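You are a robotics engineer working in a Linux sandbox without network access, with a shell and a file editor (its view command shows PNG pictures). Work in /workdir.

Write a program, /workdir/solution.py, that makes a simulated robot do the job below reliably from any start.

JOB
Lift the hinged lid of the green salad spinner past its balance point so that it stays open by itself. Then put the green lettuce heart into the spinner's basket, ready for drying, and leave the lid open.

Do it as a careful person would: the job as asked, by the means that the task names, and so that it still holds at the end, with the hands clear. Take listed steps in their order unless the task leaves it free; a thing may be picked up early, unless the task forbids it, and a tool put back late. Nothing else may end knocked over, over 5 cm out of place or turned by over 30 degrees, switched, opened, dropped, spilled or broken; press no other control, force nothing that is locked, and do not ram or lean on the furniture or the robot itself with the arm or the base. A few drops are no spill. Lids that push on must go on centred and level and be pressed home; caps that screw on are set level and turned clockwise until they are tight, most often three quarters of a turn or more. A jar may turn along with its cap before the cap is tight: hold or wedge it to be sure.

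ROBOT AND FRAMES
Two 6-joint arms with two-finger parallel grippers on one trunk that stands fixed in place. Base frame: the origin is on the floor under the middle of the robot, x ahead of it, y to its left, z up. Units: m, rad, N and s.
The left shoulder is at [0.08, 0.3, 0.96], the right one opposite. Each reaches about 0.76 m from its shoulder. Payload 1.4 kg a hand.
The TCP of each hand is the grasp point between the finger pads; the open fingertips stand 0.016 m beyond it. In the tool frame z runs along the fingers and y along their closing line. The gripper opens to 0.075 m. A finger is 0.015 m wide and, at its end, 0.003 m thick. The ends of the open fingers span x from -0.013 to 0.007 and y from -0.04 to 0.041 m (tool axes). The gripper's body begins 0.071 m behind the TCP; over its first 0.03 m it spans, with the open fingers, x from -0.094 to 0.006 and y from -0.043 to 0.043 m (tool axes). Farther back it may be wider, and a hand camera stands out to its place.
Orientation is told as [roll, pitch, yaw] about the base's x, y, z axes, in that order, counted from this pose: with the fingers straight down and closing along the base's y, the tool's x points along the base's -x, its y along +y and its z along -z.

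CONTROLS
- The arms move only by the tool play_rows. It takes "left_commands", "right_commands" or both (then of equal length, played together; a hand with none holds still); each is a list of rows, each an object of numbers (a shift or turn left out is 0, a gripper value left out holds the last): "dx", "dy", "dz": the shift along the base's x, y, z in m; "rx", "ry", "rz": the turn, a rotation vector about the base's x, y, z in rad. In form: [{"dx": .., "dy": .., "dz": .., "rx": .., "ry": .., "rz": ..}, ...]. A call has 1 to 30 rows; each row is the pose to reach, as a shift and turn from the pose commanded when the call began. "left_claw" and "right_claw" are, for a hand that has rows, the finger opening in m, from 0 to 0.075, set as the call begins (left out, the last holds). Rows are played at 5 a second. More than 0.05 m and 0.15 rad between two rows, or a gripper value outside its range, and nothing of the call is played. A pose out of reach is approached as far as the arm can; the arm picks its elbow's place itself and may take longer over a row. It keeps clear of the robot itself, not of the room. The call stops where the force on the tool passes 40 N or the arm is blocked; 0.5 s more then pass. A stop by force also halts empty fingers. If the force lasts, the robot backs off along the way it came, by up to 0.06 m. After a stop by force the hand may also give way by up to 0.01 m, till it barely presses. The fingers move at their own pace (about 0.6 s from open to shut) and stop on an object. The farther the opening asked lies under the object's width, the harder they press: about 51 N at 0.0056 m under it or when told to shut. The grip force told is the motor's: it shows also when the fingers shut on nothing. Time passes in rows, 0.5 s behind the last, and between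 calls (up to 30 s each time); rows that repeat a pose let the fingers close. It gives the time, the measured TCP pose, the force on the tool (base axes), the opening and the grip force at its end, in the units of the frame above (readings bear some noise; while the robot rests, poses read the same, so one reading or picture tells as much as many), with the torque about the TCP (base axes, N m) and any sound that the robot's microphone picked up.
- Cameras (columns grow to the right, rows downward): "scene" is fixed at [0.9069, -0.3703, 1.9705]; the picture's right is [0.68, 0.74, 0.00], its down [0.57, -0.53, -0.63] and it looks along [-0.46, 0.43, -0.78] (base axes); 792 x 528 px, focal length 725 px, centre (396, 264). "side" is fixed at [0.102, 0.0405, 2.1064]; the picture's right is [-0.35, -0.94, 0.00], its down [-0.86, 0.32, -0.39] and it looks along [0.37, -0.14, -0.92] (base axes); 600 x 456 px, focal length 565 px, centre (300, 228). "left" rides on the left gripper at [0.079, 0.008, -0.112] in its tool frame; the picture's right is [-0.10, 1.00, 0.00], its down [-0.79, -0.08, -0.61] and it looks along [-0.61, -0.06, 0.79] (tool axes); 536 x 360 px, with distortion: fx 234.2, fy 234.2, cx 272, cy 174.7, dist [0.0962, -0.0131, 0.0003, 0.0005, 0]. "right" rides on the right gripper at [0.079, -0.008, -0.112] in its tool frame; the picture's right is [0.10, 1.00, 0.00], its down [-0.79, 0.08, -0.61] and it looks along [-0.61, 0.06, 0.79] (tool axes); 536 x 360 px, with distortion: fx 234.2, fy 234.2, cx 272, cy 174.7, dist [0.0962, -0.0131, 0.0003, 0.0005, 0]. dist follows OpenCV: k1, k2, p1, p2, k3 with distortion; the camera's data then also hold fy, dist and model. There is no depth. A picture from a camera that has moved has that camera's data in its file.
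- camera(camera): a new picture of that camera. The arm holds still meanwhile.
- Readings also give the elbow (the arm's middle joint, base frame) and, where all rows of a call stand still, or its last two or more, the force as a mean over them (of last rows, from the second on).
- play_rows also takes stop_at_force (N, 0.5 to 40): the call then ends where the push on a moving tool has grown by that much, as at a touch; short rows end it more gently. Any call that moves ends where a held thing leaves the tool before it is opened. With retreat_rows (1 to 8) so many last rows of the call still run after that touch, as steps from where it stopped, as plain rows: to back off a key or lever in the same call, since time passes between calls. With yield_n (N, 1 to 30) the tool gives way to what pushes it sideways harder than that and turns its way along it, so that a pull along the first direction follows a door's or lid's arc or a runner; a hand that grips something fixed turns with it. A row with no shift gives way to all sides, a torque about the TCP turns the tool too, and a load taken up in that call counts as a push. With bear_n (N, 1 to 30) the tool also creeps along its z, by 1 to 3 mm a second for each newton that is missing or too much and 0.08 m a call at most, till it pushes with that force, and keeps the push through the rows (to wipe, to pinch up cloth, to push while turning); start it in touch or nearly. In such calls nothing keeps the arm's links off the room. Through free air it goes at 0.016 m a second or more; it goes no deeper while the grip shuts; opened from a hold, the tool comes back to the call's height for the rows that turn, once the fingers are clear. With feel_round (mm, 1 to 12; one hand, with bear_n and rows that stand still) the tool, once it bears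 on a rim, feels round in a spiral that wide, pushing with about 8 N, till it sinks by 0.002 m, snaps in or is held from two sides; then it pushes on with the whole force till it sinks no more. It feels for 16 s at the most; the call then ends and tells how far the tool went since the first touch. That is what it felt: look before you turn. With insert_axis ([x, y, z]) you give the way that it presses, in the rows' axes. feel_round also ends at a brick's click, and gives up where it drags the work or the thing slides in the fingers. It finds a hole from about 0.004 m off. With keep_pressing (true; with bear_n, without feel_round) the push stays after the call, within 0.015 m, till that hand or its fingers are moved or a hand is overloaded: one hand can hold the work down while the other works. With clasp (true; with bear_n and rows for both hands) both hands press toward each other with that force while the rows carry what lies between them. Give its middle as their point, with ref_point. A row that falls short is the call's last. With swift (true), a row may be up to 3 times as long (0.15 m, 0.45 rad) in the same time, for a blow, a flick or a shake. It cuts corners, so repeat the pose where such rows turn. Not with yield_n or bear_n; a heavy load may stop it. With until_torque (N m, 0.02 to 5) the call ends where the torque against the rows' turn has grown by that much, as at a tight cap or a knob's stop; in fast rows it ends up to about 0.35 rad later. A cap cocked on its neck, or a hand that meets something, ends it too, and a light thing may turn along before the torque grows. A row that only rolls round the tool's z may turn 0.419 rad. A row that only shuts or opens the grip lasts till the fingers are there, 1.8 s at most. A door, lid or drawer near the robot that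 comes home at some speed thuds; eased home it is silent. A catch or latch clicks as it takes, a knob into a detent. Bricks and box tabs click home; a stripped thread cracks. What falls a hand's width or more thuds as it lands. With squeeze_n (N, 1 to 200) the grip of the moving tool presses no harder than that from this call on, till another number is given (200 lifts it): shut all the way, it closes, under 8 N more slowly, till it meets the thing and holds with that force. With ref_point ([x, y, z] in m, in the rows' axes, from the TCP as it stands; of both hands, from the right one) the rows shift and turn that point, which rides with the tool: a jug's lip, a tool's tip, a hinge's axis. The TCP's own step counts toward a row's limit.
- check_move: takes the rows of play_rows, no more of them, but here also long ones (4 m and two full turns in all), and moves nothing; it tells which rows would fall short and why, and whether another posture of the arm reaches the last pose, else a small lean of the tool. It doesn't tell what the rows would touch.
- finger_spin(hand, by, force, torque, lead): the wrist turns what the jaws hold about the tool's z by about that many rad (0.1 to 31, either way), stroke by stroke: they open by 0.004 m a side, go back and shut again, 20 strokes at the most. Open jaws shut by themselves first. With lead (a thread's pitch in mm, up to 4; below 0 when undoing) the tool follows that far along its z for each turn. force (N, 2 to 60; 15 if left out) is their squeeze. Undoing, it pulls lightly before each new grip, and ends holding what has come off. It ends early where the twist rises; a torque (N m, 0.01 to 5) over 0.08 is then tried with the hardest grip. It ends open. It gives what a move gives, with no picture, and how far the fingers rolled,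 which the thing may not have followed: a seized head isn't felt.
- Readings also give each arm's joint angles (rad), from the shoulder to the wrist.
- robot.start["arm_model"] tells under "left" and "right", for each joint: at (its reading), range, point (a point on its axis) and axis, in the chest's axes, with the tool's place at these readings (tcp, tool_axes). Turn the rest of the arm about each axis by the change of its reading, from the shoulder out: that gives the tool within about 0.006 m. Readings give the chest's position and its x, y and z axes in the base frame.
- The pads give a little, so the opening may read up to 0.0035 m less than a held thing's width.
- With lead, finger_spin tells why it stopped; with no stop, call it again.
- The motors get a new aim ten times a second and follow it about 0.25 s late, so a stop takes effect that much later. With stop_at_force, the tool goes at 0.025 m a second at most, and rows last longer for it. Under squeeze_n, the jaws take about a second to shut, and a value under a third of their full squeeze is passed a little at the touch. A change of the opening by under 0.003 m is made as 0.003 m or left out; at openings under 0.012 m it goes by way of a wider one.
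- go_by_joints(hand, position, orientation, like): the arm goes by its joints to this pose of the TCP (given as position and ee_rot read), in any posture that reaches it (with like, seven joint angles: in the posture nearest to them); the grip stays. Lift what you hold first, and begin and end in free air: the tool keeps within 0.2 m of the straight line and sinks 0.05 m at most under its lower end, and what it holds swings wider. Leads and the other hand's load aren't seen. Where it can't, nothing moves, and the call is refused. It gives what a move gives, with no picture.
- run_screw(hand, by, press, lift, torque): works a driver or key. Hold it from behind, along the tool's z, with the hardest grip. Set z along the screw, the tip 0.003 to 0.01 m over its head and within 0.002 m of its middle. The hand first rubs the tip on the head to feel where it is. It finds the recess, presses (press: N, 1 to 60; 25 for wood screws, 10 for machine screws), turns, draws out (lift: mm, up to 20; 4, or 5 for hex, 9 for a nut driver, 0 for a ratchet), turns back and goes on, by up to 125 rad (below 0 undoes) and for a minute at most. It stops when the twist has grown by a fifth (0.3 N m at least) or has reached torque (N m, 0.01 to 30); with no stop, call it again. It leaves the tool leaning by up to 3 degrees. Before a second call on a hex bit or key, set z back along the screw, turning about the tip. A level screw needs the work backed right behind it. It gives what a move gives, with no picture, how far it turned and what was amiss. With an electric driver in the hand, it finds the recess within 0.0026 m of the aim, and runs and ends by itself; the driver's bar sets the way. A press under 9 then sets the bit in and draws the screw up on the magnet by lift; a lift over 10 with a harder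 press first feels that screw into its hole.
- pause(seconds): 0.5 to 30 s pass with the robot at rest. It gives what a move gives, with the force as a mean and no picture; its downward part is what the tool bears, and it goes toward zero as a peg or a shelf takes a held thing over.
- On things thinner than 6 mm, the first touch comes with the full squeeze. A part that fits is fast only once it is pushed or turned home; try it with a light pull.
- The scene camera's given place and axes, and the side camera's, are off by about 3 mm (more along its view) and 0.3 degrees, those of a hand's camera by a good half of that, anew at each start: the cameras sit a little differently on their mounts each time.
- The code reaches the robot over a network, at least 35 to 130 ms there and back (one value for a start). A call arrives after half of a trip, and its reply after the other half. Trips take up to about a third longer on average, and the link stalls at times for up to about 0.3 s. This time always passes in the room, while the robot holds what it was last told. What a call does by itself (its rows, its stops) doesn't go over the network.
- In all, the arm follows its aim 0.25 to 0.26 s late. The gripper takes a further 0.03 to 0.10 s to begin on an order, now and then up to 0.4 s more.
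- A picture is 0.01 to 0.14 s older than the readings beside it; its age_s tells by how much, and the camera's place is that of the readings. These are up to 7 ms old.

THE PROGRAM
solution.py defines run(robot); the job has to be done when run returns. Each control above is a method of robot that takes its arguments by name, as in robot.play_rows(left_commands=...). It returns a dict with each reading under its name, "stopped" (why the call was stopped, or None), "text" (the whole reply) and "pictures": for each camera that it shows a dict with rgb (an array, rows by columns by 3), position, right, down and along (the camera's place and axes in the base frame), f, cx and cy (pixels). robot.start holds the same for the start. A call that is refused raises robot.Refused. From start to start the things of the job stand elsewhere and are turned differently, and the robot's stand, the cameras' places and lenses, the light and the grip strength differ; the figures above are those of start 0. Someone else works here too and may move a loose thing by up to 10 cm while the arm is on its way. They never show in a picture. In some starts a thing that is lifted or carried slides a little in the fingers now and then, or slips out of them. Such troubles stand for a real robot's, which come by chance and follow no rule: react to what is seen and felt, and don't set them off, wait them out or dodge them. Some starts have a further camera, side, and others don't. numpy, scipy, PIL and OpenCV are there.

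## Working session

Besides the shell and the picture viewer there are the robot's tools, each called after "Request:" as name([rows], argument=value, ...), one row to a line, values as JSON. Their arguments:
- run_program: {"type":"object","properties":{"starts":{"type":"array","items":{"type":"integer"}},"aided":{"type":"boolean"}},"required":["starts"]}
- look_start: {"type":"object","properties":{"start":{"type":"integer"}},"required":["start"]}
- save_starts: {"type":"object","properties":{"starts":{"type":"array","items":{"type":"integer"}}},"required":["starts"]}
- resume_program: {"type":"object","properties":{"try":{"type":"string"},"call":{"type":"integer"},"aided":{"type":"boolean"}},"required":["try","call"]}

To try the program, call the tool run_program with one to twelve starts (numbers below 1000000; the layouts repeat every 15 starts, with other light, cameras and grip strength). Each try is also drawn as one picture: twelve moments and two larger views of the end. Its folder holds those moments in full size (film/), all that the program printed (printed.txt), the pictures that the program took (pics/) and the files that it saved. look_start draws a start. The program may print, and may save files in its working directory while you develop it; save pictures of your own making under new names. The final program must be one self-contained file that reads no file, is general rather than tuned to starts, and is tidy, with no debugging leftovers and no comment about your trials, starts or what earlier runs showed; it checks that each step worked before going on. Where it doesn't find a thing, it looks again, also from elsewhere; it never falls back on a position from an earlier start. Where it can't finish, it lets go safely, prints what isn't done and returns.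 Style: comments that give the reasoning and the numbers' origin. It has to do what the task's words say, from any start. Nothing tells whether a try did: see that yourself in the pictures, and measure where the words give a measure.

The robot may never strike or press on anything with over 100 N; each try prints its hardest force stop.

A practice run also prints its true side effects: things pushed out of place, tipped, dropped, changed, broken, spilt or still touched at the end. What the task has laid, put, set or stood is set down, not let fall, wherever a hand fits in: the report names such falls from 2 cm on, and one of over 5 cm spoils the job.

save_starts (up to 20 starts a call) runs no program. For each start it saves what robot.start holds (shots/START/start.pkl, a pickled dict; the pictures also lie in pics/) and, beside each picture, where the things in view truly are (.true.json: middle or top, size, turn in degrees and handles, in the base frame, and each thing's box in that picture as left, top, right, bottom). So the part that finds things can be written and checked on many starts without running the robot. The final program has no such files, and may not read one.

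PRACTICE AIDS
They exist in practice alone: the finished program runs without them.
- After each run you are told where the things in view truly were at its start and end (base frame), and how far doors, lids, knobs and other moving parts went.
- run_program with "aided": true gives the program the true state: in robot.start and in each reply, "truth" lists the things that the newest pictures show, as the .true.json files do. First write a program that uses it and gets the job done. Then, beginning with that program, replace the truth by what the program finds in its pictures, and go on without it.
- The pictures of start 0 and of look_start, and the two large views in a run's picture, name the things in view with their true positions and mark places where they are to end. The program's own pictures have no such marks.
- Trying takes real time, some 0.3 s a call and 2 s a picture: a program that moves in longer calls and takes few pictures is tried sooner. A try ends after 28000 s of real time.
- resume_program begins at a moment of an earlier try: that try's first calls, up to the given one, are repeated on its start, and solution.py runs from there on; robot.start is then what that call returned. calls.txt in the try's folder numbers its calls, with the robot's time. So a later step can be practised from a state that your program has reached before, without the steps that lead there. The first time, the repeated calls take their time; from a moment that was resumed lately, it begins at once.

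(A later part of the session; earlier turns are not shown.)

```bash
cd /workdir && sed -n 420,900p solution.py
```

```text
        full = max(in_sight.sum(), np.clip(len(mix) / 3, 15, 50))
        return distance[in_sight], slope[in_sight], tolerance, full, radius

    def fit(self, thing, views):
        """An iterated, robust update by the thing's outline; the belief itself stays as it is."""
        x, unit = self.x.copy(), np.eye(len(self.x))
        for reach in (1, 0.7, 0.45, 0.25, 0.12, 0.05, 0, 0):
            seen = [self.measure(thing, view, x, reach) for view in views]
            step = np.zeros(len(x))
            for _ in range(4):
                information, pull = np.zeros_like(unit), np.zeros(len(x))
                for distance, slope, tolerance, _, radius in seen:
                    found = ~np.isnan(distance)
                    off, slope = distance[found], slope[found]
                    scale = max(tolerance, 0.35 * radius)
                    # Neighbouring samples err alike, so a view counts as 25 of them at the most.
                    weight = min(1, 25 / max(len(off), 1)) / (scale + (off - slope @ step) ** 2 / scale) ** 2
                    information += slope.T * weight @ slope
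                    pull += slope.T @ (weight * (off + slope @ (x - self.x)))
                cov = np.linalg.solve(unit + self.cov @ information, self.cov)
                change = cov @ pull
                step = self.x + change - x
            x = x + step
        support = [np.sum(np.abs(distance - slope @ step) < tolerance) / full
                   for distance, slope, tolerance, full, _ in seen]
        return Fit(x, (cov + cov.T) / 2, np.array(support), change @ (pull - information @ change))

    def fit_anew(self, thing, views, mean, spread):
        """The same, forgetting where the thing was."""
        fresh = Belief()
        fresh.x, fresh.cov = self.x.copy(), self.cov.copy()
        fresh.reset(thing.block, mean, spread)
        return fresh.fit(thing, views)

    def accept(self, fit):
        self.x, self.cov = fit.x, fit.cov


# support: for each view the share of the outline in sight that has its edge.
# surprise: the squared length of the correction, in standard deviations.
Fit = namedtuple("Fit", "x cov support surprise")
SEARCH_X, SEARCH_Y = (0.3, 0.86), (-0.6, 0.62)  # the part of the table within the arms' reach


class Spinner:
    """How the spinner shows in pictures: by lid and handle, and when open by the basket's rim."""
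    name, block, roughness = "salad spinner", SPINNER, 0.0008
    LID = np.r_[ring(LID_RADIUS, -LID_HALF), ring(LID_RADIUS, LID_HALF)] + LID_MIDDLE
    GRIP = HANDLE + HANDLE_HALF * grid((-1, 1), (-1, 1), (-1, 1))
    PARTS = np.split(np.arange(104), (64, 72))  # lid, handle and rim among the corners

    def __init__(self, belief):
        self.belief, self.lettuce, self.known = belief, None, False

    @property
    def state(self):
        return self.belief.x[SPINNER]

    def corners(self, x, view=None):
        rim = ring(RIM_RADIUS, RIM_TOP) + (x[0], x[1], 0)
        return np.r_[placed(*lid_frame(x[SPINNER]), np.r_[self.LID, self.GRIP]), rim]

    def solids(self):
        """Lid, bowl and gearbox as convex parts."""
        frame = vector(*self.state[:2], 0), rot("z", self.state[2])
        return [self.corners(self.belief.x)[:72],
                placed(*frame, np.r_[ring(BOWL_RADIUS, TABLE), ring(BOWL_RADIUS, BOWL_TOP)]),
                placed(*frame, GEARBOX + GEARBOX_HALF * grid((-1, 1), (-1, 1), (-1, 1)))]

    def blind(self, view):
        if self.lettuce.holder is None:
            return view.blind
        return view.blind | view.silhouette([self.lettuce.corners(self.belief.x, view)], spare=8)

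    def contours(self, view, corners, x):
        lid, handle, rim = self.PARTS
        contours = []
        for mix, normals in view.outline(corners, lid, handle):
            if view.place[2] < BOWL_TOP:  # from below, the bowl hides what is seen across its top
                points = mix @ corners
                share = (points[:, 2:] - BOWL_TOP) / (points[:, 2:] - view.place[2])
                clear = length((points + (view.place - points) * share)[:, :2] - x[:2]) > BOWL_RADIUS - 0.004
                mix, normals = mix[clear], normals[clear]
            contours.append(("paint", mix, normals))
        if x[LID_ANGLE] < 10 * DEG and view.place[2] > BOWL_TOP + 0.05:
            contours.append(("shade", *view.outline(corners, handle)[0]))
        if x[LID_ANGLE] > 80 * DEG and view.place[2] > BOWL_TOP + 0.03:
            contours.append(("white", *view.outline(corners, rim, lid)[0]))
        return contours

    def search(self, views):
        """Tries the lid's disc at every place and angle. One view hardly tells a shut lid from a raised one
        farther off, or how a raised one is turned, so each of these gives a state to fit from."""
        xs, ys, seeds = np.arange(*SEARCH_X, 0.015), np.arange(*SEARCH_Y, 0.015), []
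        for turn, angles in [(0, 0), *product((0, -15, 15), (np.arange(10, 71, 10), np.arange(80, 101, 10)))]:
            guesses = grid(xs, ys, self.state[2] + turn * DEG, angles * DEG)
            inside = placed(*lid_frame(guesses), np.r_[ring(0.105, 0, 16), ring(0.055, 0, 6)] + LID_MIDDLE)
            outside = placed(*lid_frame(guesses), ring(0.14, 0, 16) + LID_MIDDLE)
            score = sum(view.match(view.green > GREEN, self.blind(view), inside, outside) for view in views)
            best = guesses[score.argmax()]
            if score.max() > 0.4:
                seeds.append((best, (0.012, 0.012, 6 * DEG, 6 * DEG if best[3] else 0.3 * DEG)))
        return seeds

    def search_handle(self, views):
        """States to fit a shut spinner from: with the yaw it has, and with that of the most edges on the
        lid, which are the handle's."""
        guesses = grid(*self.state[:2], np.arange(-90, 91, 2) * DEG, 0)
        points = placed(*lid_frame(guesses), HANDLE + HANDLE_HALF * grid((-1, 0, 1), np.linspace(-1, 1, 7), (-1, 0)))
        score = np.zeros(len(guesses))
        for view in views:
            view.aim(self.belief.x)
            on_lid = view.silhouette([self.corners(self.belief.x)[:64]]) & (view.green > GREEN) & (1 - view.blind)
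            contrast = np.hypot(*np.gradient(view.brightness)) * cv2.erode(on_lid, np.ones((5, 5), np.uint8))
            score += np.nan_to_num(sample(cv2.GaussianBlur(contrast, (0, 0), 1.5), view.project(points))).mean(1)
        spread = 0.006, 0.006, 4 * DEG, 0.3 * DEG
        return [(self.state * (1, 1, 1, 0), spread), (guesses[score.argmax()], spread)]


class Lettuce:
    """How the lettuce shows in pictures. While it is held, its state is its pose in a frame that
    rides with the hand and was the base frame at the moment of the grip."""
    name, block, roughness = "lettuce heart", LETTUCE, 0.002

    def __init__(self, belief, spinner):
        self.belief, self.spinner, spinner.lettuce = belief, spinner, self
        self.holder = self.gripped_at = None

    @property
    def state(self):
        return self.belief.x[LETTUCE]

    @staticmethod
    def frame(state):
        return state[..., :3], rot("z", state[..., 3]) @ rot("y", state[..., 4])

    def in_tool(self, x):
        """Middle and axes of the held lettuce in tool axes."""
        (middle, axes), (tcp, tool) = self.frame(x[LETTUCE]), self.gripped_at
        return (middle - tcp) @ tool, tool.T @ axes

    def swung(self, angle):
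        """The state of the held lettuce after a swing between the jaws."""
        (middle, axes), tcp = self.frame(self.state), self.gripped_at[0]
        return np.r_[tcp + axes @ rot("y", angle) @ axes.T @ (middle - tcp), self.state[3], self.state[4] + angle]

    def corners(self, x, view):
        if self.holder is None:
            return placed(*self.frame(x[LETTUCE]), LEAVES)
        return placed(*true_pose(self.holder, view.joints[self.holder], x), placed(*self.in_tool(x), LEAVES))

    def blind(self, view):
        solids = self.spinner.solids()
        return view.blind | view.silhouette(solids if self.holder is None else solids[:1], spare=4)

    def contours(self, view, corners, x):
        mix, normals = view.outline(corners, np.arange(len(corners)))[0]
        sides = mix[:, :16].sum(1) < 0.99
        # At the stem the green ends along that half of the first ring which faces the camera.
        end, pixels = corners[:16], view.project(corners[:16])
        sight = view.place - end
        facing = ((end - end.mean(0)) * sight).sum(1) > 0.008 * length(sight)
        across = (np.roll(pixels, -1, 0) - np.roll(pixels, 1, 0))[:, ::-1] * (1, -1)
        outward = view.project(end + 0.1 * (end.mean(0) - corners.mean(0))) - pixels
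        across *= (np.sign((across * outward).sum(1)) / (length(across) + 1e-9))[:, None]
        return [("leaf", mix[sides], normals[sides]), ("leaf", np.eye(len(corners))[:16][facing], across[facing])]

    @staticmethod
    def leafy(view):
        """Leaves have far less blue in them (a lack of 0.45 to 0.7) than green paint (under 0.3)."""
        return (view.green > GREEN) & (view.lack_of_blue > 0.33)

    def search(self, views):
        """Tries its outline at every place and yaw on the table; gives both ways round to fit from."""
        xs, ys = np.arange(*SEARCH_X, 0.01), np.arange(*SEARCH_Y, 0.01)
        guesses = grid(xs, ys, TABLE + LYING, np.arange(0, 180, 15) * DEG, 0)
        guesses = guesses[length(guesses[:, :2] - self.spinner.state[:2]) > BOWL_RADIUS + 0.02]
        inside = placed(*self.frame(guesses), np.r_[ring(1, 0, 10) * (0.05, 0.02, 0), grid((-0.025, 0, 0.025), 0, 0)])
        outside = placed(*self.frame(guesses), ring(1, 0, 12) * (0.09, 0.058, 0))
        score = sum(view.match(self.leafy(view), self.blind(view), inside, outside) for view in views)
        if score.max() < 0.3:
            return []
        best = guesses[score.argmax()]
        return [(best + (0, 0, 0, turn, 0), (0.012, 0.012, 0.002, 12 * DEG, 2 * DEG)) for turn in (0, np.pi)]

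    def clutter(self, views):
        """A function that tells for points how cluttered the table is within 0.05 m, from 0 to 1.
        Bare table has the colour of wood and no sharp edges."""
        cell = 0.005
        xs, ys = np.arange(*SEARCH_X, cell), np.arange(*SEARCH_Y, cell)
        points = grid(xs, ys, TABLE + 0.01).reshape(len(xs), len(ys), 3)
        votes = []
        for view in views:
            view.aim(self.belief.x)
            taken = ~view.wood | (np.hypot(*np.gradient(view.brightness)) > 0.1)
            hidden = self.blind(view) | view.silhouette([self.corners(self.belief.x, view)], spare=12)
            votes.append(sample(np.where(hidden, np.nan, taken).astype(np.float32), view.project(points)))
        taken = np.nan_to_num(np.fmax.reduce(votes), nan=0.02)  # what no camera sees is slightly in doubt
        near = np.minimum(10 * cv2.blur(taken, (21, 21)), 1)
        return lambda at: sample(near, ((at[..., 1::-1] - (ys[0], xs[0])) / cell).clip(0, (len(ys) - 2, len(xs) - 2)))

    def share_in_basket(self, view):
        """The leaves seen through the basket's opening, as a share of what a whole lettuce shows there."""
        view.aim(self.belief.x)
        x, y, yaw, _ = self.spinner.state
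        opening = view.silhouette([ring(RIM_RADIUS - 0.008, RIM_TOP) + (x, y, 0)])
        # The green gearbox reaches a little way into the basket.
        gearbox = placed(vector(x, y, 0), rot("z", yaw), grid((-0.035, 0.035), (-0.12, -0.075), (0.99, RIM_TOP)))
        opening &= 1 - (view.blind | view.silhouette([gearbox, self.spinner.solids()[0]], spare=2))
        return (opening & self.leafy(view)).sum() / max(view.silhouette([LEAVES + (x, y, FLOOR + LYING)]).sum(), 1)


# ---------------------------------------------------------------- moving
class Setback(Exception):
    """A step did not work. The job is taken up again from what can be seen then."""


# The longest step (m, rad) from one row to the next; rows are 0.2 s apart.
BRISK, CARRYING, SLOW = (0.035, 0.13), (0.02, 0.08), (0.008, 0.04)


class Arm:
    """Works in read joints; the belief turns true poses into them and back."""

    def __init__(self, robot, hand, belief):
        self.robot, self.hand, self.belief = robot, hand, belief
        tcp, tool = self.read(robot.start)
        place, axes = camera_pose(robot.start["pictures"][hand])
        self.mount = (place - tcp) @ tool, tool.T @ axes
        self.first_posture = self.q
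        self.lead = np.zeros(6)  # how far the command has got ahead of the joints since then

    def read(self, reply):
        tcp = np.array(reply[self.hand + "_position"], float)
        tool = Rot.from_euler("xyz", reply[self.hand + "_ee_rot"]).as_matrix() @ DOWN
        self.q, self.gap = inverse(self.hand, tcp, tool)[0], reply[self.hand + "_finger_gap"]
        return tcp, tool

    def read_camera(self, picture):
        """A picture comes without readings, but its camera's place tells them."""
        place, axes = camera_pose(picture)
        tool = axes @ self.mount[1].T
        self.q = inverse(self.hand, place - tool @ self.mount[0], tool)[0]

    def pose(self):
        return true_pose(self.hand, self.q, self.belief.x)

    def joints(self, tcp, tool):
        """Joints for true poses, and their margin (rad) to the nearest limit or to a stretched arm."""
        error = self.belief.x[ERRORS[self.hand]]
        q, bend = inverse(self.hand, tcp - error[6:], tool)
        q = q - error[:6]
        return q, np.minimum(np.minimum(q - Q_LOW, Q_HIGH - q).min(-1), (bend - 0.25) / 2)

    def leaning(self, tcp, tool):
        """Joints that reach this point with the tool leaning outward no more than the wrist needs."""
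        turn, leans = rot("z", bearing(self.hand, tcp)), np.arange(0, 60, 2) * DEG
        q, margin = self.joints(tcp, turn @ rot("y", -leans) @ turn.T @ tool)
        return np.clip(q[np.argmax(np.minimum(margin, 0.05) - 0.05 * leans)], Q_LOW, Q_HIGH)

    def spheres(self, q, gap):
        error = self.belief.x[ERRORS[self.hand]]
        centres, radii = body(self.hand, q + error[:6], gap)
        return centres + error[6:], radii

    def play(self, postures, claw=None, **options):
        """Plays one row for each posture. The rows count from the pose read, not from the pose
        commanded, so that the arm's sag, which lies between the two, is made up for by itself.

        Gives the number of rows played: a call ends early at a row that is out of reach."""
        if claw is not None:
            options[self.hand + "_claw"] = claw
        before = self.q
        here, tool = forward(self.hand, before)[:2]
        tcps, tools = forward(self.hand, np.array(postures))[:2]
        steps = np.c_[tcps - here, Rot.from_matrix(tools @ tool.T).as_rotvec()]
        rows = [dict(zip(("dx", "dy", "dz", "rx", "ry", "rz"), step)) for step in steps.tolist()]
        try:
            reply = self.robot.play_rows(**{self.hand + "_commands": rows}, **options)
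        except self.robot.Refused as why:
            raise Setback(f"a move of the {self.hand} arm was refused: {why}")
        self.read(reply)
        self.belief.arm_moved(self.hand, length(self.q - before))
        if reply["stopped"]:
            raise Setback(f"the {self.hand} arm was stopped: {reply['stopped']}")
        if "out of reach" in reply["text"]:
            return length(np.array(postures) - self.q).argmin() + 1
        self.lead = self.lead + postures[-1] - self.q
        return len(postures)

    def follow(self, postures, pace, calls=6):
        """Goes through these postures, evenly in the joints from one to the next."""
        corners = np.r_[[self.q], postures]
        fine = np.linspace(corners[:-1], corners[1:], 40, endpoint=False, axis=1).reshape(-1, 6)
        fine = np.r_[fine, corners[-1:]]
        tcps, tools = forward(self.hand, fine)[:2]
        turns = Rot.from_matrix(tools[1:] @ np.swapaxes(tools[:-1], 1, 2)).magnitude()
        rows = np.r_[0, np.cumsum(np.maximum(length(np.diff(tcps, axis=0)) / pace[0], turns / pace[1]) + 1e-9)]
        at = np.linspace(0, rows[-1], int(rows[-1]) + 2)[1:]
        way = np.stack([np.interp(at, rows, joint) for joint in fine.T], 1)
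        played = self.play(way[:30])  # a call takes no more rows
        # Rows that fell short at the very end are a joint's limit, and trying again wouldn't help.
        if len(way) > (30 if played == 30 else played + 2):
            if calls == 1:
                raise Setback(f"the {self.hand} arm doesn't get along its way")
            self.follow(way[played:], pace, calls - 1)

    def trace(self, tcps, tools, pace=SLOW, within=None):
        """Goes through true poses. Friction leaves the tool up to 0.01 m short of the last one, so
        it is aimed at again until it is within the distance asked. Where aiming again gains nothing,
        the tool touches something, and more of it would only wind up the soft joints."""
        postures, margins = self.joints(np.reshape(tcps, (-1, 3)), np.reshape(tools, (-1, 3, 3)))
        if margins.min() < -0.02:
            raise Setback(f"the {self.hand} arm can't reach a pose it needs")
        postures = np.clip(postures, Q_LOW, Q_HIGH)
        self.follow(postures, pace)
        before = self.q + 1
        for _ in range(0 if within is None else 3):
            goal, now, then = forward(self.hand, np.array([postures[-1], self.q, before]))[0]
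            if length(goal - now) < within or length(now - then) < 0.2 * length(goal - now):
                break
            before = self.q
            self.follow(postures[-1:], SLOW)

    def shift(self, by, pace=SLOW):
        """Moves straight by this much."""
        tcp, tool = self.pose()
        self.follow([self.leaning(tcp + share * by, tool) for share in (0.25, 0.5, 0.75, 1)], pace)

    def back_off(self, distance, pace=SLOW):
        self.shift(-distance * self.pose()[1][:, 2], pace)

    def relax(self, lead):
        """Takes back the lead that the command has gained by pushing. Otherwise the wound-up joints
        would go on pushing while the hand draws back."""
        self.follow([self.q + lead - self.lead], SLOW)

    def hold_still(self):
        self.play([self.q] * 5)

    def grip(self, force):
        """Under a force limit the jaws take a second or two to shut."""
        self.play([self.q] * 10, claw=0.0, squeeze_n=force)

    def set_gap(self, gap):
        self.play([self.q] * 4, claw=gap)

    def open(self):
        if self.gap < OPEN - 0.002:
            self.set_gap(OPEN)


# ---------------------------------------------------------------- planning
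def lack(value, wanted, scale):
    """The cost of having less than is wanted, at the worst point of a path: 1 for a lack of one scale."""
    return (np.maximum(wanted - value.reshape(len(value), -1).min(1), 0) / scale) ** 2


def minimise(cost, bounds, count=400, rounds=20):
    """Differential evolution. The cost takes a stack of guesses; gives the best and its cost."""
    random = np.random.default_rng(0)
    low, high = np.array(bounds, float).T
    guesses = random.uniform(low, high, (4 * count, len(low)))
    costs = cost(guesses)
    for _ in range(rounds):
        best = np.argsort(costs)[:count // 5]
        guesses, costs = guesses[best], costs[best]
        a, b, c = (guesses[random.integers(n, size=count)] for n in (len(best) // 3, len(best), len(best)))
        young = np.clip(a + random.uniform(0.2, 0.9, (count, 1)) * (b - c), low, high)
        guesses, costs = np.r_[guesses, young], np.r_[costs, cost(young)]
    return guesses[costs.argmin()], costs.min()


def refine(cost, guess):
    """Goes downhill from a guess."""
    def with_slope(p):
        costs = cost(np.r_[[p], p + 1e-3 * np.eye(len(p))])
        return costs[0], (costs[1:] - costs[0]) / 1e-3

    return optimize.minimize(with_slope, guess, jac=True, method="BFGS", options={"maxiter": 40}).x


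def narrowed(bounds, near):
    """Bounds for mending a plan rather than making a new one."""
    low, high = np.array(bounds, float).T
    return np.c_[np.maximum(low, near - 0.06 * (high - low)), np.minimum(high, near + 0.06 * (high - low))]


def way_out(hand, tcp, tool, back, up, lean):
    """Poses (n, k) that leave n poses by k steps back along the fingers and up. Higher up the wrist
    can't bend so far down, so the tool leans outward by the angles given."""
    turn = rot("z", bearing(hand, tcp))[:, None]
    tcps = tcp[:, None] - back[..., None] * tool[:, None, :, 2] + vector(0, 0, up)
    return tcps, turn @ rot("y", -lean) @ np.swapaxes(turn, -1, -2) @ tool[:, None]


# The handle is held at this lid angle while the other hand goes under the lid; the opening, 0.08 m
# high there, takes the shut fingers with 0.025 m to spare above them.
HANDOVER, HEADROOM = 32 * DEG, 9 * DEG
LID_AIM = 98 * DEG  # the balance point is near 88 degrees, but the hinge's friction holds the lid there
# The lettuce is gripped a little towards its stem. At its middle it leaves each finger only 0.004 m;
# much farther out, its weight swings it round in so light a grip.
GRIP_AT = -0.012

Plan = namedtuple("Plan", "cost arm values")


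class Planner:
    """Chooses poses by the belief as it stands. A plan is a few numbers from which the poses follow,
    so that they move along with every later correction of the belief."""
    PLACING = [(5 * DEG, 70 * DEG), (-45 * DEG, 45 * DEG), (-115 * DEG, 115 * DEG),  # tilt, side, roll
               (-0.04, 0.04), (-0.04, 0.04), (0.001, 0.045),  # the lettuce's x and y in the basket, its drop
               (0.015, 0.05), (0, 40 * DEG)]                  # the way out: back, lean
    PICKING = [(-0.02, 0.0), (-35 * DEG, 70 * DEG), (-45 * DEG, 45 * DEG),   # along its axis, pitch, roll
               (0, 30 * DEG)]                                                # lean on the way out

    def __init__(self, arms, spinner, lettuce):
        self.arms, self.spinner, self.lettuce = arms, spinner, lettuce

    def other(self, arm):
        return next(other for other in self.arms.values() if other is not arm)

    def to_spinner(self, points):
        """Distance from the spinner without its lid, taken as solid."""
        state = self.spinner.state
        solid = signed_distance(length(points[..., :2] - state[:2]) - BOWL_RADIUS, points[..., 2] - BOWL_TOP)
        return np.minimum(solid, to_wall(points, state))

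    def free_room(self, arm, q):
        """How far an arm and its load stay from each obstacle (last axis), for moves through the air."""
        centres, radii = arm.spheres(q, OPEN)
        other, room = self.other(arm), []
        if self.lettuce.holder == arm.hand:
            tcp, tool = true_pose(arm.hand, q, arm.belief.x)
            core = placed(tcp, tool, placed(*self.lettuce.in_tool(arm.belief.x), CORE))
            centres, radii = np.concatenate([centres, core], -2), np.r_[radii, CORE_RADII]
            room.append(self.to_spinner(tcp - (0, 0, 0.04)) - 0.02)  # where it gets to if it swings down
        distances = [signed_distance(SEARCH_X[0] - centres[..., 0], centres[..., 2] - CLUTTER),
                     to_spheres(centres, *other.spheres(other.q, other.gap))]
        if self.spinner.known:
            distances += [self.to_spinner(centres), to_lid(centres, self.spinner.state)]
        else:  # it could be anywhere on the table
            distances.append(signed_distance(SEARCH_X[0] + 0.1 - centres[..., 0], centres[..., 2] - BOWL_TOP - 0.04))
        return vector(*room, *((distance - radii).min(-1) for distance in distances))

    def fall_risk(self, arm, q):
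        """The cost of carrying the lettuce along paths. It rolls about as far as it falls, so it is to
        stay low till it is near the basket, and well within the table, whose edge lies 0.23 m before
        the spinner's axis."""
        tcp, tool = true_pose(arm.hand, q, arm.belief.x)
        middle = tcp + apply(tool, self.lettuce.in_tool(arm.belief.x)[0])
        offset, fall = middle[..., :2] - self.spinner.state[:2], middle[..., 2] - TABLE - LYING
        outside = np.clip(length(offset) / BOWL_RADIUS, 0, 1) ** 2
        risk = (fall / 0.15) ** 2 * (0.5 + outside + (np.maximum(-0.08 - offset[..., 0], 0) / 0.05) ** 2)
        steps = length(np.diff(middle, axis=1)) / 0.05 + length(np.diff(q, axis=1))
        return ((risk[:, 1:] + risk[:, :-1]) / 2 * steps).sum(1)

    def route(self, arm, goal):
        """Postures that lead to the goal: the straight line in the joints, bent by a half and a whole
        sine wave where it would come within 0.04 m of something. Only its ends may lie closer."""
        share = np.linspace(0, 1, 17)[:, None]
        line, waves = arm.q + share * (goal - arm.q), np.sin(np.pi * share * (1, 2))
        first, last = self.free_room(arm, line[[0, -1]])
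        wanted = np.minimum(np.minimum(first + 0.15 * share, last + 0.15 * (1 - share)), 0.04)
        low, high = np.minimum(line, Q_LOW + 0.1), np.maximum(line, Q_HIGH - 0.1)

        def path(p):
            return np.clip(line + waves @ p.reshape(-1, 2, 6), low, high)

        def cost(p):
            q = path(p)
            tight = np.maximum(wanted - self.free_room(arm, q), 0) / 0.006
            total = (tight ** 2).sum((1, 2)) + 16 * (np.diff(q, axis=1) ** 2).sum((1, 2))
            return total + (self.fall_risk(arm, q) if self.lettuce.holder == arm.hand else 0)

        if self.lettuce.holder != arm.hand and (self.free_room(arm, line) > wanted - 0.002).all():
            return [goal]
        way = path(refine(cost, minimise(cost, [(-0.7, 0.7)] * 6 + [(0, 0)] * 6, count=60, rounds=6)[0]))[0]
        if (self.free_room(arm, way) < wanted - 0.025).any():
            raise Setback(f"the {arm.hand} arm finds no free way")
        return way[1:]
```

View /workdir/runs/020_start156/film.png

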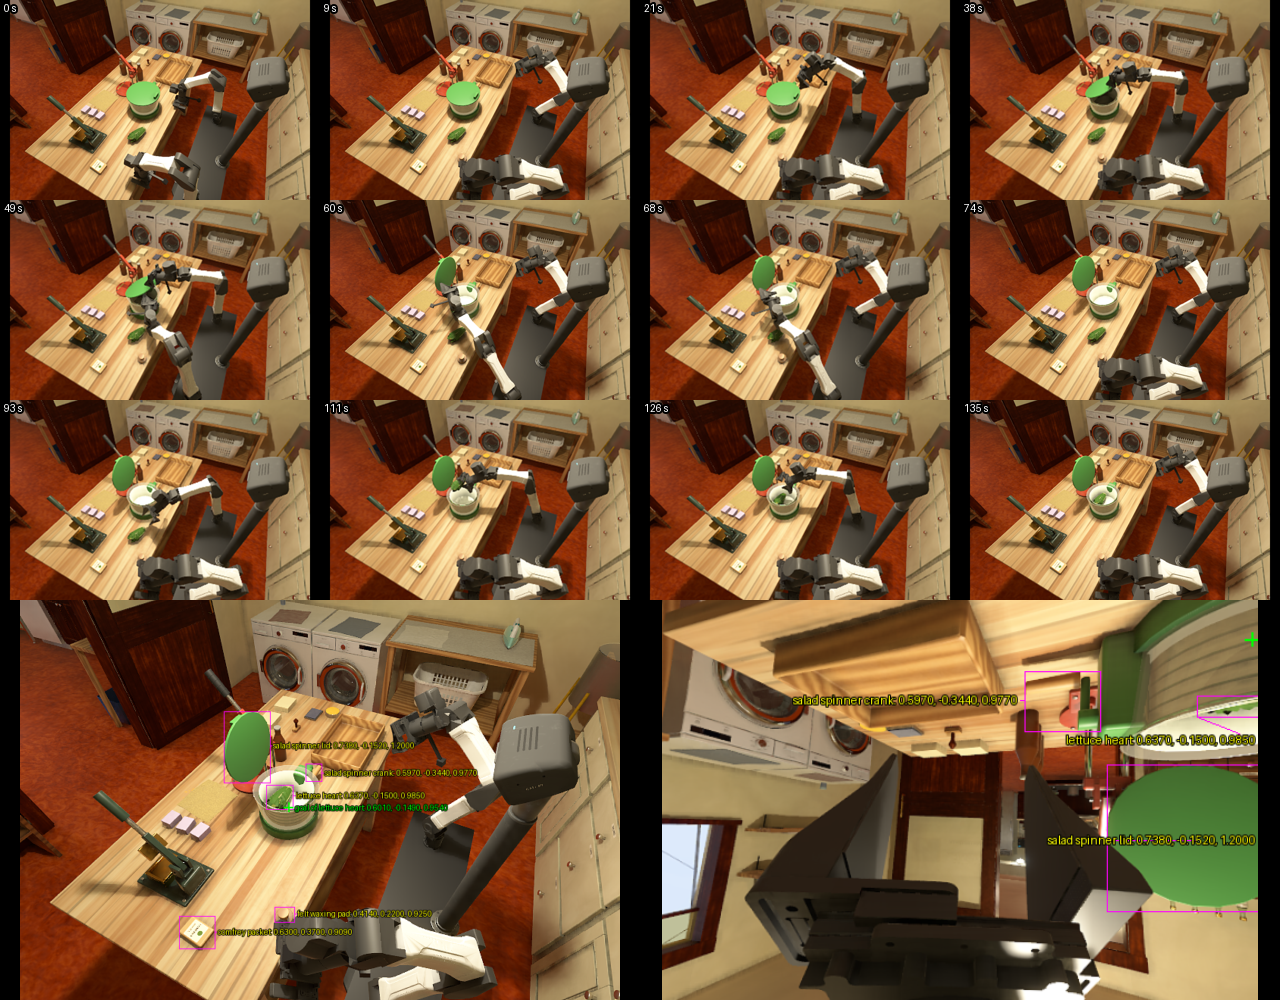

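Request:
run_program(starts=[158,159,160,161,162,163,164])

```text
start 158: the program ran to its end; ended at 125 s after 76 calls; force stops 0; side effects: none; picture: runs/021_start158/film.png
truly, at the start (base frame, m): salad spinner lid middle [0.545, 0.0, 1.072], turned to -0.0 degrees (shut 0.0, open 100.0); lettuce heart middle [0.665, 0.261, 0.931], turned -1.0 degrees; felt waxing pad middle [0.541, 0.37, 0.925], turned 97.0 degrees; market tray middle [0.5, -0.5, 0.93], turned 90.0 degrees; comfrey packet middle [0.58, 0.52, 0.909], turned 86.0 degrees; spinner basket middle [0.55, 0.0, 0.986], turned to 0.0 degrees (shut 0.0, open 360.0); salad spinner middle [0.55, -0.015, 0.983], turned -90.0 degrees; salad spinner crank middle [0.55, -0.195, 0.977], turned to 0.0 degrees (shut 0.0, open 360.0)
truly, at the end (base frame, m): salad spinner lid middle [0.689, -0.001, 1.2], turned to 98.2 degrees (shut 0.0, open 100.0); lettuce heart middle [0.552, -0.018, 0.985], turned 35.0 degrees; spinner basket top [0.545, 0.0, 0.954], turned -87.0 degrees; market tray middle [0.5, -0.5, 0.93], turned 90.0 degrees; felt waxing pad middle [0.541, 0.37, 0.925], turned 97.0 degrees; salad spinner crank middle [0.543, -0.195, 0.977], turned to 0.8 degrees (shut 0.0, open 360.0); comfrey packet middle [0.58, 0.52, 0.909], turned 86.0 degrees
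truly, parts that move: salad spinner lid turns from 0 (shut) to 100 (open) degrees: -0 at the start, -0 to 98.2 on the way, 98.2 at the end; spinner basket turns from 0 (shut) to 360 (open) degrees: 0 at the start, 0 to 0 on the way, -0 at the end; salad spinner crank turns from 0 (shut) to 360 (open) degrees: 0 at the start, 0 to 0.8 on the way, 0.8 at the end; bottle capper lever turns from 0 (shut) to 53 (open) degrees: -0 at the start, -0 to -0 on the way, -0 at the end; spinner basket turns from 0 (shut) to 360 (open) degrees: -0 at the start, -0 to -0 on the way, -0 at the end; spinner basket turns from 0 (shut) to 360 (open) degrees: -0 at the start, -0 to 3.4 on the way, 3.4 at the end; soap press lever turns from 0 (shut) to 53 (open) degrees: -0 at the start, -0 to -0 on the way, -0 at the end
The lid stands open.
The lettuce lies in the basket.

start 159: the program ran to its end; ended at 128 s after 79 calls; force stops 0; side effects: none; picture: runs/021_start159/film.png
truly, at the start (base frame, m): salad spinner lid middle [0.545, 0.0, 1.072], turned to -0.0 degrees (shut 0.0, open 100.0); lettuce heart middle [0.487, 0.287, 0.931], turned -42.0 degrees; felt waxing pad middle [0.46, 0.487, 0.925], turned 97.0 degrees; market tray middle [0.5, -0.5, 0.93], turned 90.0 degrees; comfrey packet middle [0.58, 0.52, 0.909], turned 86.0 degrees; spinner basket middle [0.55, 0.0, 0.986], turned to 0.0 degrees (shut 0.0, open 360.0); salad spinner middle [0.55, -0.015, 0.983], turned -90.0 degrees; salad spinner crank middle [0.55, -0.195, 0.977], turned to 0.0 degrees (shut 0.0, open 360.0)
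truly, at the end (base frame, m): salad spinner lid middle [0.689, -0.001, 1.2], turned to 98.4 degrees (shut 0.0, open 100.0); lettuce heart middle [0.581, -0.002, 0.985], turned -93.0 degrees; spinner basket top [0.544, 0.0, 0.954], turned -93.0 degrees; felt waxing pad middle [0.46, 0.487, 0.925], turned 97.0 degrees; market tray middle [0.5, -0.5, 0.93], turned 90.0 degrees; salad spinner crank middle [0.544, -0.195, 0.977], turned to -0.6 degrees (shut 0.0, open 360.0); comfrey packet middle [0.58, 0.52, 0.909], turned 86.0 degrees
truly, parts that move: salad spinner lid turns from 0 (shut) to 100 (open) degrees: -0 at the start, -0 to 98.4 on the way, 98.4 at the end; spinner basket turns from 0 (shut) to 360 (open) degrees: 0 at the start, 0 to 0 on the way, -0 at the end; salad spinner crank turns from 0 (shut) to 360 (open) degrees: 0 at the start, -0.6 to 0 on the way, -0.6 at the end; bottle capper lever turns from 0 (shut) to 53 (open) degrees: -0 at the start, -0 to -0 on the way, -0 at the end; spinner basket turns from 0 (shut) to 360 (open) degrees: -0 at the start, -0 to -0 on the way, -0 at the end; spinner basket turns from 0 (shut) to 360 (open) degrees: 0 at the start, -2.3 to 0 on the way, -2.3 at the end; soap press lever turns from 0 (shut) to 53 (open) degrees: -0 at the start, -0 to -0 on the way, -0 at the end
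The lid stands open.
The lettuce lies in the basket.

start 160: the program ran to its end; ended at 181 s after 99 calls; force stops 0; side effects: none; picture: runs/021_start160/film.png
truly, at the start (base frame, m): salad spinner lid middle [0.545, -0.05, 1.072], turned to -0.0 degrees (shut 0.0, open 100.0); lettuce heart middle [0.529, 0.239, 0.931], turned -163.0 degrees; felt waxing pad middle [0.355, 0.32, 0.925], turned 97.0 degrees; market tray middle [0.5, -0.55, 0.93], turned 90.0 degrees; comfrey packet middle [0.58, 0.47, 0.909], turned 86.0 degrees; salad spinner crank middle [0.55, -0.245, 0.977], turned to 0.0 degrees (shut 0.0, open 360.0); spinner basket middle [0.55, -0.05, 0.986], turned to 0.0 degrees (shut 0.0, open 360.0)
truly, at the end (base frame, m): salad spinner lid middle [0.692, -0.051, 1.199], turned to 99.5 degrees (shut 0.0, open 100.0); lettuce heart middle [0.579, -0.047, 0.985], turned 88.0 degrees; spinner basket top [0.544, -0.047, 0.954], turned -90.0 degrees; felt waxing pad middle [0.355, 0.32, 0.925], turned 97.0 degrees; salad spinner crank middle [0.54, -0.242, 0.977], turned to 0.3 degrees (shut 0.0, open 360.0); market tray middle [0.5, -0.55, 0.93], turned 90.0 degrees; comfrey packet middle [0.58, 0.47, 0.909], turned 86.0 degrees
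truly, parts that move: salad spinner lid turns from 0 (shut) to 100 (open) degrees: -0 at the start, -0 to 99.6 on the way, 99.5 at the end; salad spinner crank turns from 0 (shut) to 360 (open) degrees: 0 at the start, 0 to 0.3 on the way, 0.3 at the end; spinner basket turns from 0 (shut) to 360 (open) degrees: 0 at the start, 0 to 0 on the way, -0 at the end; bottle capper lever turns from 0 (shut) to 53 (open) degrees: -0 at the start, -0 to -0 on the way, -0 at the end; spinner basket turns from 0 (shut) to 360 (open) degrees: -0 at the start, -0 to -0 on the way, -0 at the end; spinner basket turns from 0 (shut) to 360 (open) degrees: 0 at the start, 0 to 0 on the way, 0 at the end; spinner basket turns from 0 (shut) to 360 (open) degrees: 0 at the start, 0 to 1 on the way, 1 at the end; soap press lever turns from 0 (shut) to 53 (open) degrees: -0 at the start, -0 to -0 on the way, -0 at the end
The lid stands open.
The lettuce lies in the basket.

start 161: the program ran to its end; ended at 138 s after 81 calls; force stops 0; side effects: none; picture: runs/021_start161/film.png
truly, at the start (base frame, m): salad spinner lid middle [0.545, -0.1, 1.072], turned to -0.0 degrees (shut 0.0, open 100.0); lettuce heart middle [0.423, 0.144, 0.931], turned 28.0 degrees; felt waxing pad middle [0.46, 0.315, 0.925], turned 97.0 degrees; market tray middle [0.5, -0.6, 0.93], turned 90.0 degrees; comfrey packet middle [0.58, 0.42, 0.909], turned 86.0 degrees; salad spinner crank middle [0.55, -0.295, 0.977], turned to 0.0 degrees (shut 0.0, open 360.0)
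truly, at the end (base frame, m): salad spinner lid middle [0.691, -0.104, 1.2], turned to 97.6 degrees (shut 0.0, open 100.0); lettuce heart middle [0.581, -0.1, 0.985], turned 89.0 degrees; spinner basket top [0.549, -0.098, 0.954], turned -92.0 degrees; felt waxing pad middle [0.46, 0.315, 0.925], turned 97.0 degrees; salad spinner crank middle [0.541, -0.293, 0.977], turned to -0.0 degrees (shut 0.0, open 360.0); comfrey packet middle [0.58, 0.42, 0.909], turned 86.0 degrees; market tray middle [0.5, -0.6, 0.93], turned 90.0 degrees
truly, parts that move: salad spinner lid turns from 0 (shut) to 100 (open) degrees: -0 at the start, -0 to 97.6 on the way, 97.6 at the end; salad spinner crank turns from 0 (shut) to 360 (open) degrees: 0 at the start, 0 to 0 on the way, -0 at the end; spinner basket turns from 0 (shut) to 360 (open) degrees: 0 at the start, 0 to 0 on the way, 0 at the end; bottle capper lever turns from 0 (shut) to 53 (open) degrees: -0 at the start, -0 to -0 on the way, -0 at the end; soap press lever turns from 0 (shut) to 53 (open) degrees: -0 at the start, -0 to -0 on the way, -0 at the end; spinner basket turns from 0 (shut) to 360 (open) degrees: 0 at the start, 0 to 0 on the way, 0 at the end; spinner basket turns from 0 (shut) to 360 (open) degrees: 0 at the start, 0 to 0 on the way, -0 at the end
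The lid stands open.
The lettuce lies in the basket.

start 162: the program ran to its end; ended at 174 s after 95 calls; force stops 0; side effects: none; picture: runs/021_start162/film.png
truly, at the start (base frame, m): salad spinner lid middle [0.545, -0.1, 1.072], turned to -0.0 degrees (shut 0.0, open 100.0); lettuce heart middle [0.677, 0.113, 0.931], turned 124.0 degrees; felt waxing pad middle [0.499, 0.27, 0.925], turned 97.0 degrees; market tray middle [0.5, -0.6, 0.93], turned 90.0 degrees; comfrey packet middle [0.58, 0.42, 0.909], turned 86.0 degrees; salad spinner crank middle [0.55, -0.295, 0.977], turned to 0.0 degrees (shut 0.0, open 360.0); spinner basket middle [0.55, -0.1, 0.986], turned to 0.0 degrees (shut 0.0, open 360.0)
truly, at the end (base frame, m): salad spinner lid middle [0.686, -0.1, 1.201], turned to 94.6 degrees (shut 0.0, open 100.0); lettuce heart middle [0.586, -0.1, 0.985], turned 89.0 degrees; spinner basket top [0.55, -0.1, 0.954], turned -90.0 degrees; felt waxing pad middle [0.499, 0.27, 0.925], turned 97.0 degrees; salad spinner crank middle [0.549, -0.294, 0.977], turned to 0.0 degrees (shut 0.0, open 360.0); comfrey packet middle [0.58, 0.42, 0.909], turned 86.0 degrees; market tray middle [0.5, -0.6, 0.93], turned 90.0 degrees
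truly, parts that move: salad spinner lid turns from 0 (shut) to 100 (open) degrees: -0 at the start, -0 to 94.6 on the way, 94.6 at the end; salad spinner crank turns from 0 (shut) to 360 (open) degrees: 0 at the start, 0 to 0 on the way, 0 at the end; spinner basket turns from 0 (shut) to 360 (open) degrees: 0 at the start, 0 to 0 on the way, -0 at the end; bottle capper lever turns from 0 (shut) to 53 (open) degrees: -0 at the start, -0 to -0 on the way, -0 at the end; soap press lever turns from 0 (shut) to 53 (open) degrees: -0 at the start, -0 to -0 on the way, -0 at the end; spinner basket turns from 0 (shut) to 360 (open) degrees: -0 at the start, -0 to 0.1 on the way, 0.1 at the end
Setback: the left arm can't reach a pose it needs.
The lid stands open.
The lettuce lies in the basket.

start 163: the program ran to its end; ended at 122 s after 71 calls; force stops 0; side effects: none; picture: runs/021_start163/film.png
truly, at the start (base frame, m): salad spinner lid middle [0.545, 0.0, 1.072], turned to -0.0 degrees (shut 0.0, open 100.0); lettuce heart middle [0.626, 0.268, 0.931], turned 17.0 degrees; felt waxing pad middle [0.46, 0.339, 0.925], turned 97.0 degrees; market tray middle [0.5, -0.5, 0.93], turned 90.0 degrees; comfrey packet middle [0.58, 0.52, 0.909], turned 86.0 degrees; spinner basket middle [0.55, 0.0, 0.986], turned to 0.0 degrees (shut 0.0, open 360.0); salad spinner crank middle [0.55, -0.195, 0.977], turned to 0.0 degrees (shut 0.0, open 360.0); salad spinner middle [0.55, -0.015, 0.983], turned -90.0 degrees
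truly, at the end (base frame, m): salad spinner lid middle [0.689, 0.001, 1.2], turned to 98.3 degrees (shut 0.0, open 100.0); lettuce heart middle [0.573, -0.001, 0.985], turned -88.0 degrees; spinner basket top [0.544, 0.001, 0.954], turned -93.0 degrees; felt waxing pad middle [0.46, 0.339, 0.925], turned 97.0 degrees; market tray middle [0.5, -0.5, 0.93], turned 90.0 degrees; salad spinner crank middle [0.544, -0.194, 0.977], turned to -0.8 degrees (shut 0.0, open 360.0); comfrey packet middle [0.58, 0.52, 0.909], turned 86.0 degrees
truly, parts that move: salad spinner lid turns from 0 (shut) to 100 (open) degrees: -0 at the start, -0 to 98.4 on the way, 98.3 at the end; spinner basket turns from 0 (shut) to 360 (open) degrees: 0 at the start, 0 to 0 on the way, 0 at the end; salad spinner crank turns from 0 (shut) to 360 (open) degrees: 0 at the start, -0.8 to 0 on the way, -0.8 at the end; bottle capper lever turns from 0 (shut) to 53 (open) degrees: -0 at the start, -0 to -0 on the way, -0 at the end; spinner basket turns from 0 (shut) to 360 (open) degrees: 0 at the start, 0 to 0 on the way, 0 at the end; spinner basket turns from 0 (shut) to 360 (open) degrees: 0 at the start, -3.1 to 0.1 on the way, -3.1 at the end; soap press lever turns from 0 (shut) to 53 (open) degrees: -0 at the start, -0 to -0 on the way, -0 at the end
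The lid stands open.
The lettuce lies in the basket.

start 164: the program ran to its end; ended at 133 s after 82 calls; force stops 0; side effects: none; picture: runs/021_start164/film.png
truly, at the start (base frame, m): salad spinner lid middle [0.545, 0.05, 1.072], turned to -0.0 degrees (shut 0.0, open 100.0); lettuce heart middle [0.605, 0.294, 0.931], turned -79.0 degrees; felt waxing pad middle [0.418, 0.42, 0.925], turned 97.0 degrees; market tray middle [0.5, -0.45, 0.93], turned 90.0 degrees; spinner basket middle [0.55, 0.05, 0.986], turned to 0.0 degrees (shut 0.0, open 360.0); salad spinner middle [0.55, 0.035, 0.983], turned -90.0 degrees; comfrey packet middle [0.58, 0.57, 0.909], turned 86.0 degrees; salad spinner crank middle [0.55, -0.145, 0.977], turned to 0.0 degrees (shut 0.0, open 360.0)
truly, at the end (base frame, m): salad spinner lid middle [0.687, 0.052, 1.2], turned to 97.8 degrees (shut 0.0, open 100.0); lettuce heart middle [0.562, 0.056, 0.985], turned -64.0 degrees; spinner basket top [0.544, 0.051, 0.954], turned -89.0 degrees; felt waxing pad middle [0.418, 0.42, 0.925], turned 97.0 degrees; market tray middle [0.5, -0.45, 0.93], turned 90.0 degrees; salad spinner crank middle [0.545, -0.144, 0.977], turned to 0.1 degrees (shut 0.0, open 360.0)
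truly, parts that move: salad spinner lid turns from 0 (shut) to 100 (open) degrees: -0 at the start, -0 to 97.8 on the way, 97.8 at the end; spinner basket turns from 0 (shut) to 360 (open) degrees: 0 at the start, 0 to 0 on the way, 0 at the end; salad spinner crank turns from 0 (shut) to 360 (open) degrees: 0 at the start, 0 to 0.1 on the way, 0.1 at the end; bottle capper lever turns from 0 (shut) to 53 (open) degrees: -0 at the start, -0 to -0 on the way, -0 at the end; spinner basket turns from 0 (shut) to 360 (open) degrees: 0 at the start, 0 to 0 on the way, 0 at the end; spinner basket turns from 0 (shut) to 360 (open) degrees: 0 at the start, 0 to 0.5 on the way, 0.5 at the end; soap press lever turns from 0 (shut) to 53 (open) degrees: -0 at the start, -0 to -0 on the way, -0 at the end
The lid stands open.
The lettuce lies in the basket.
```

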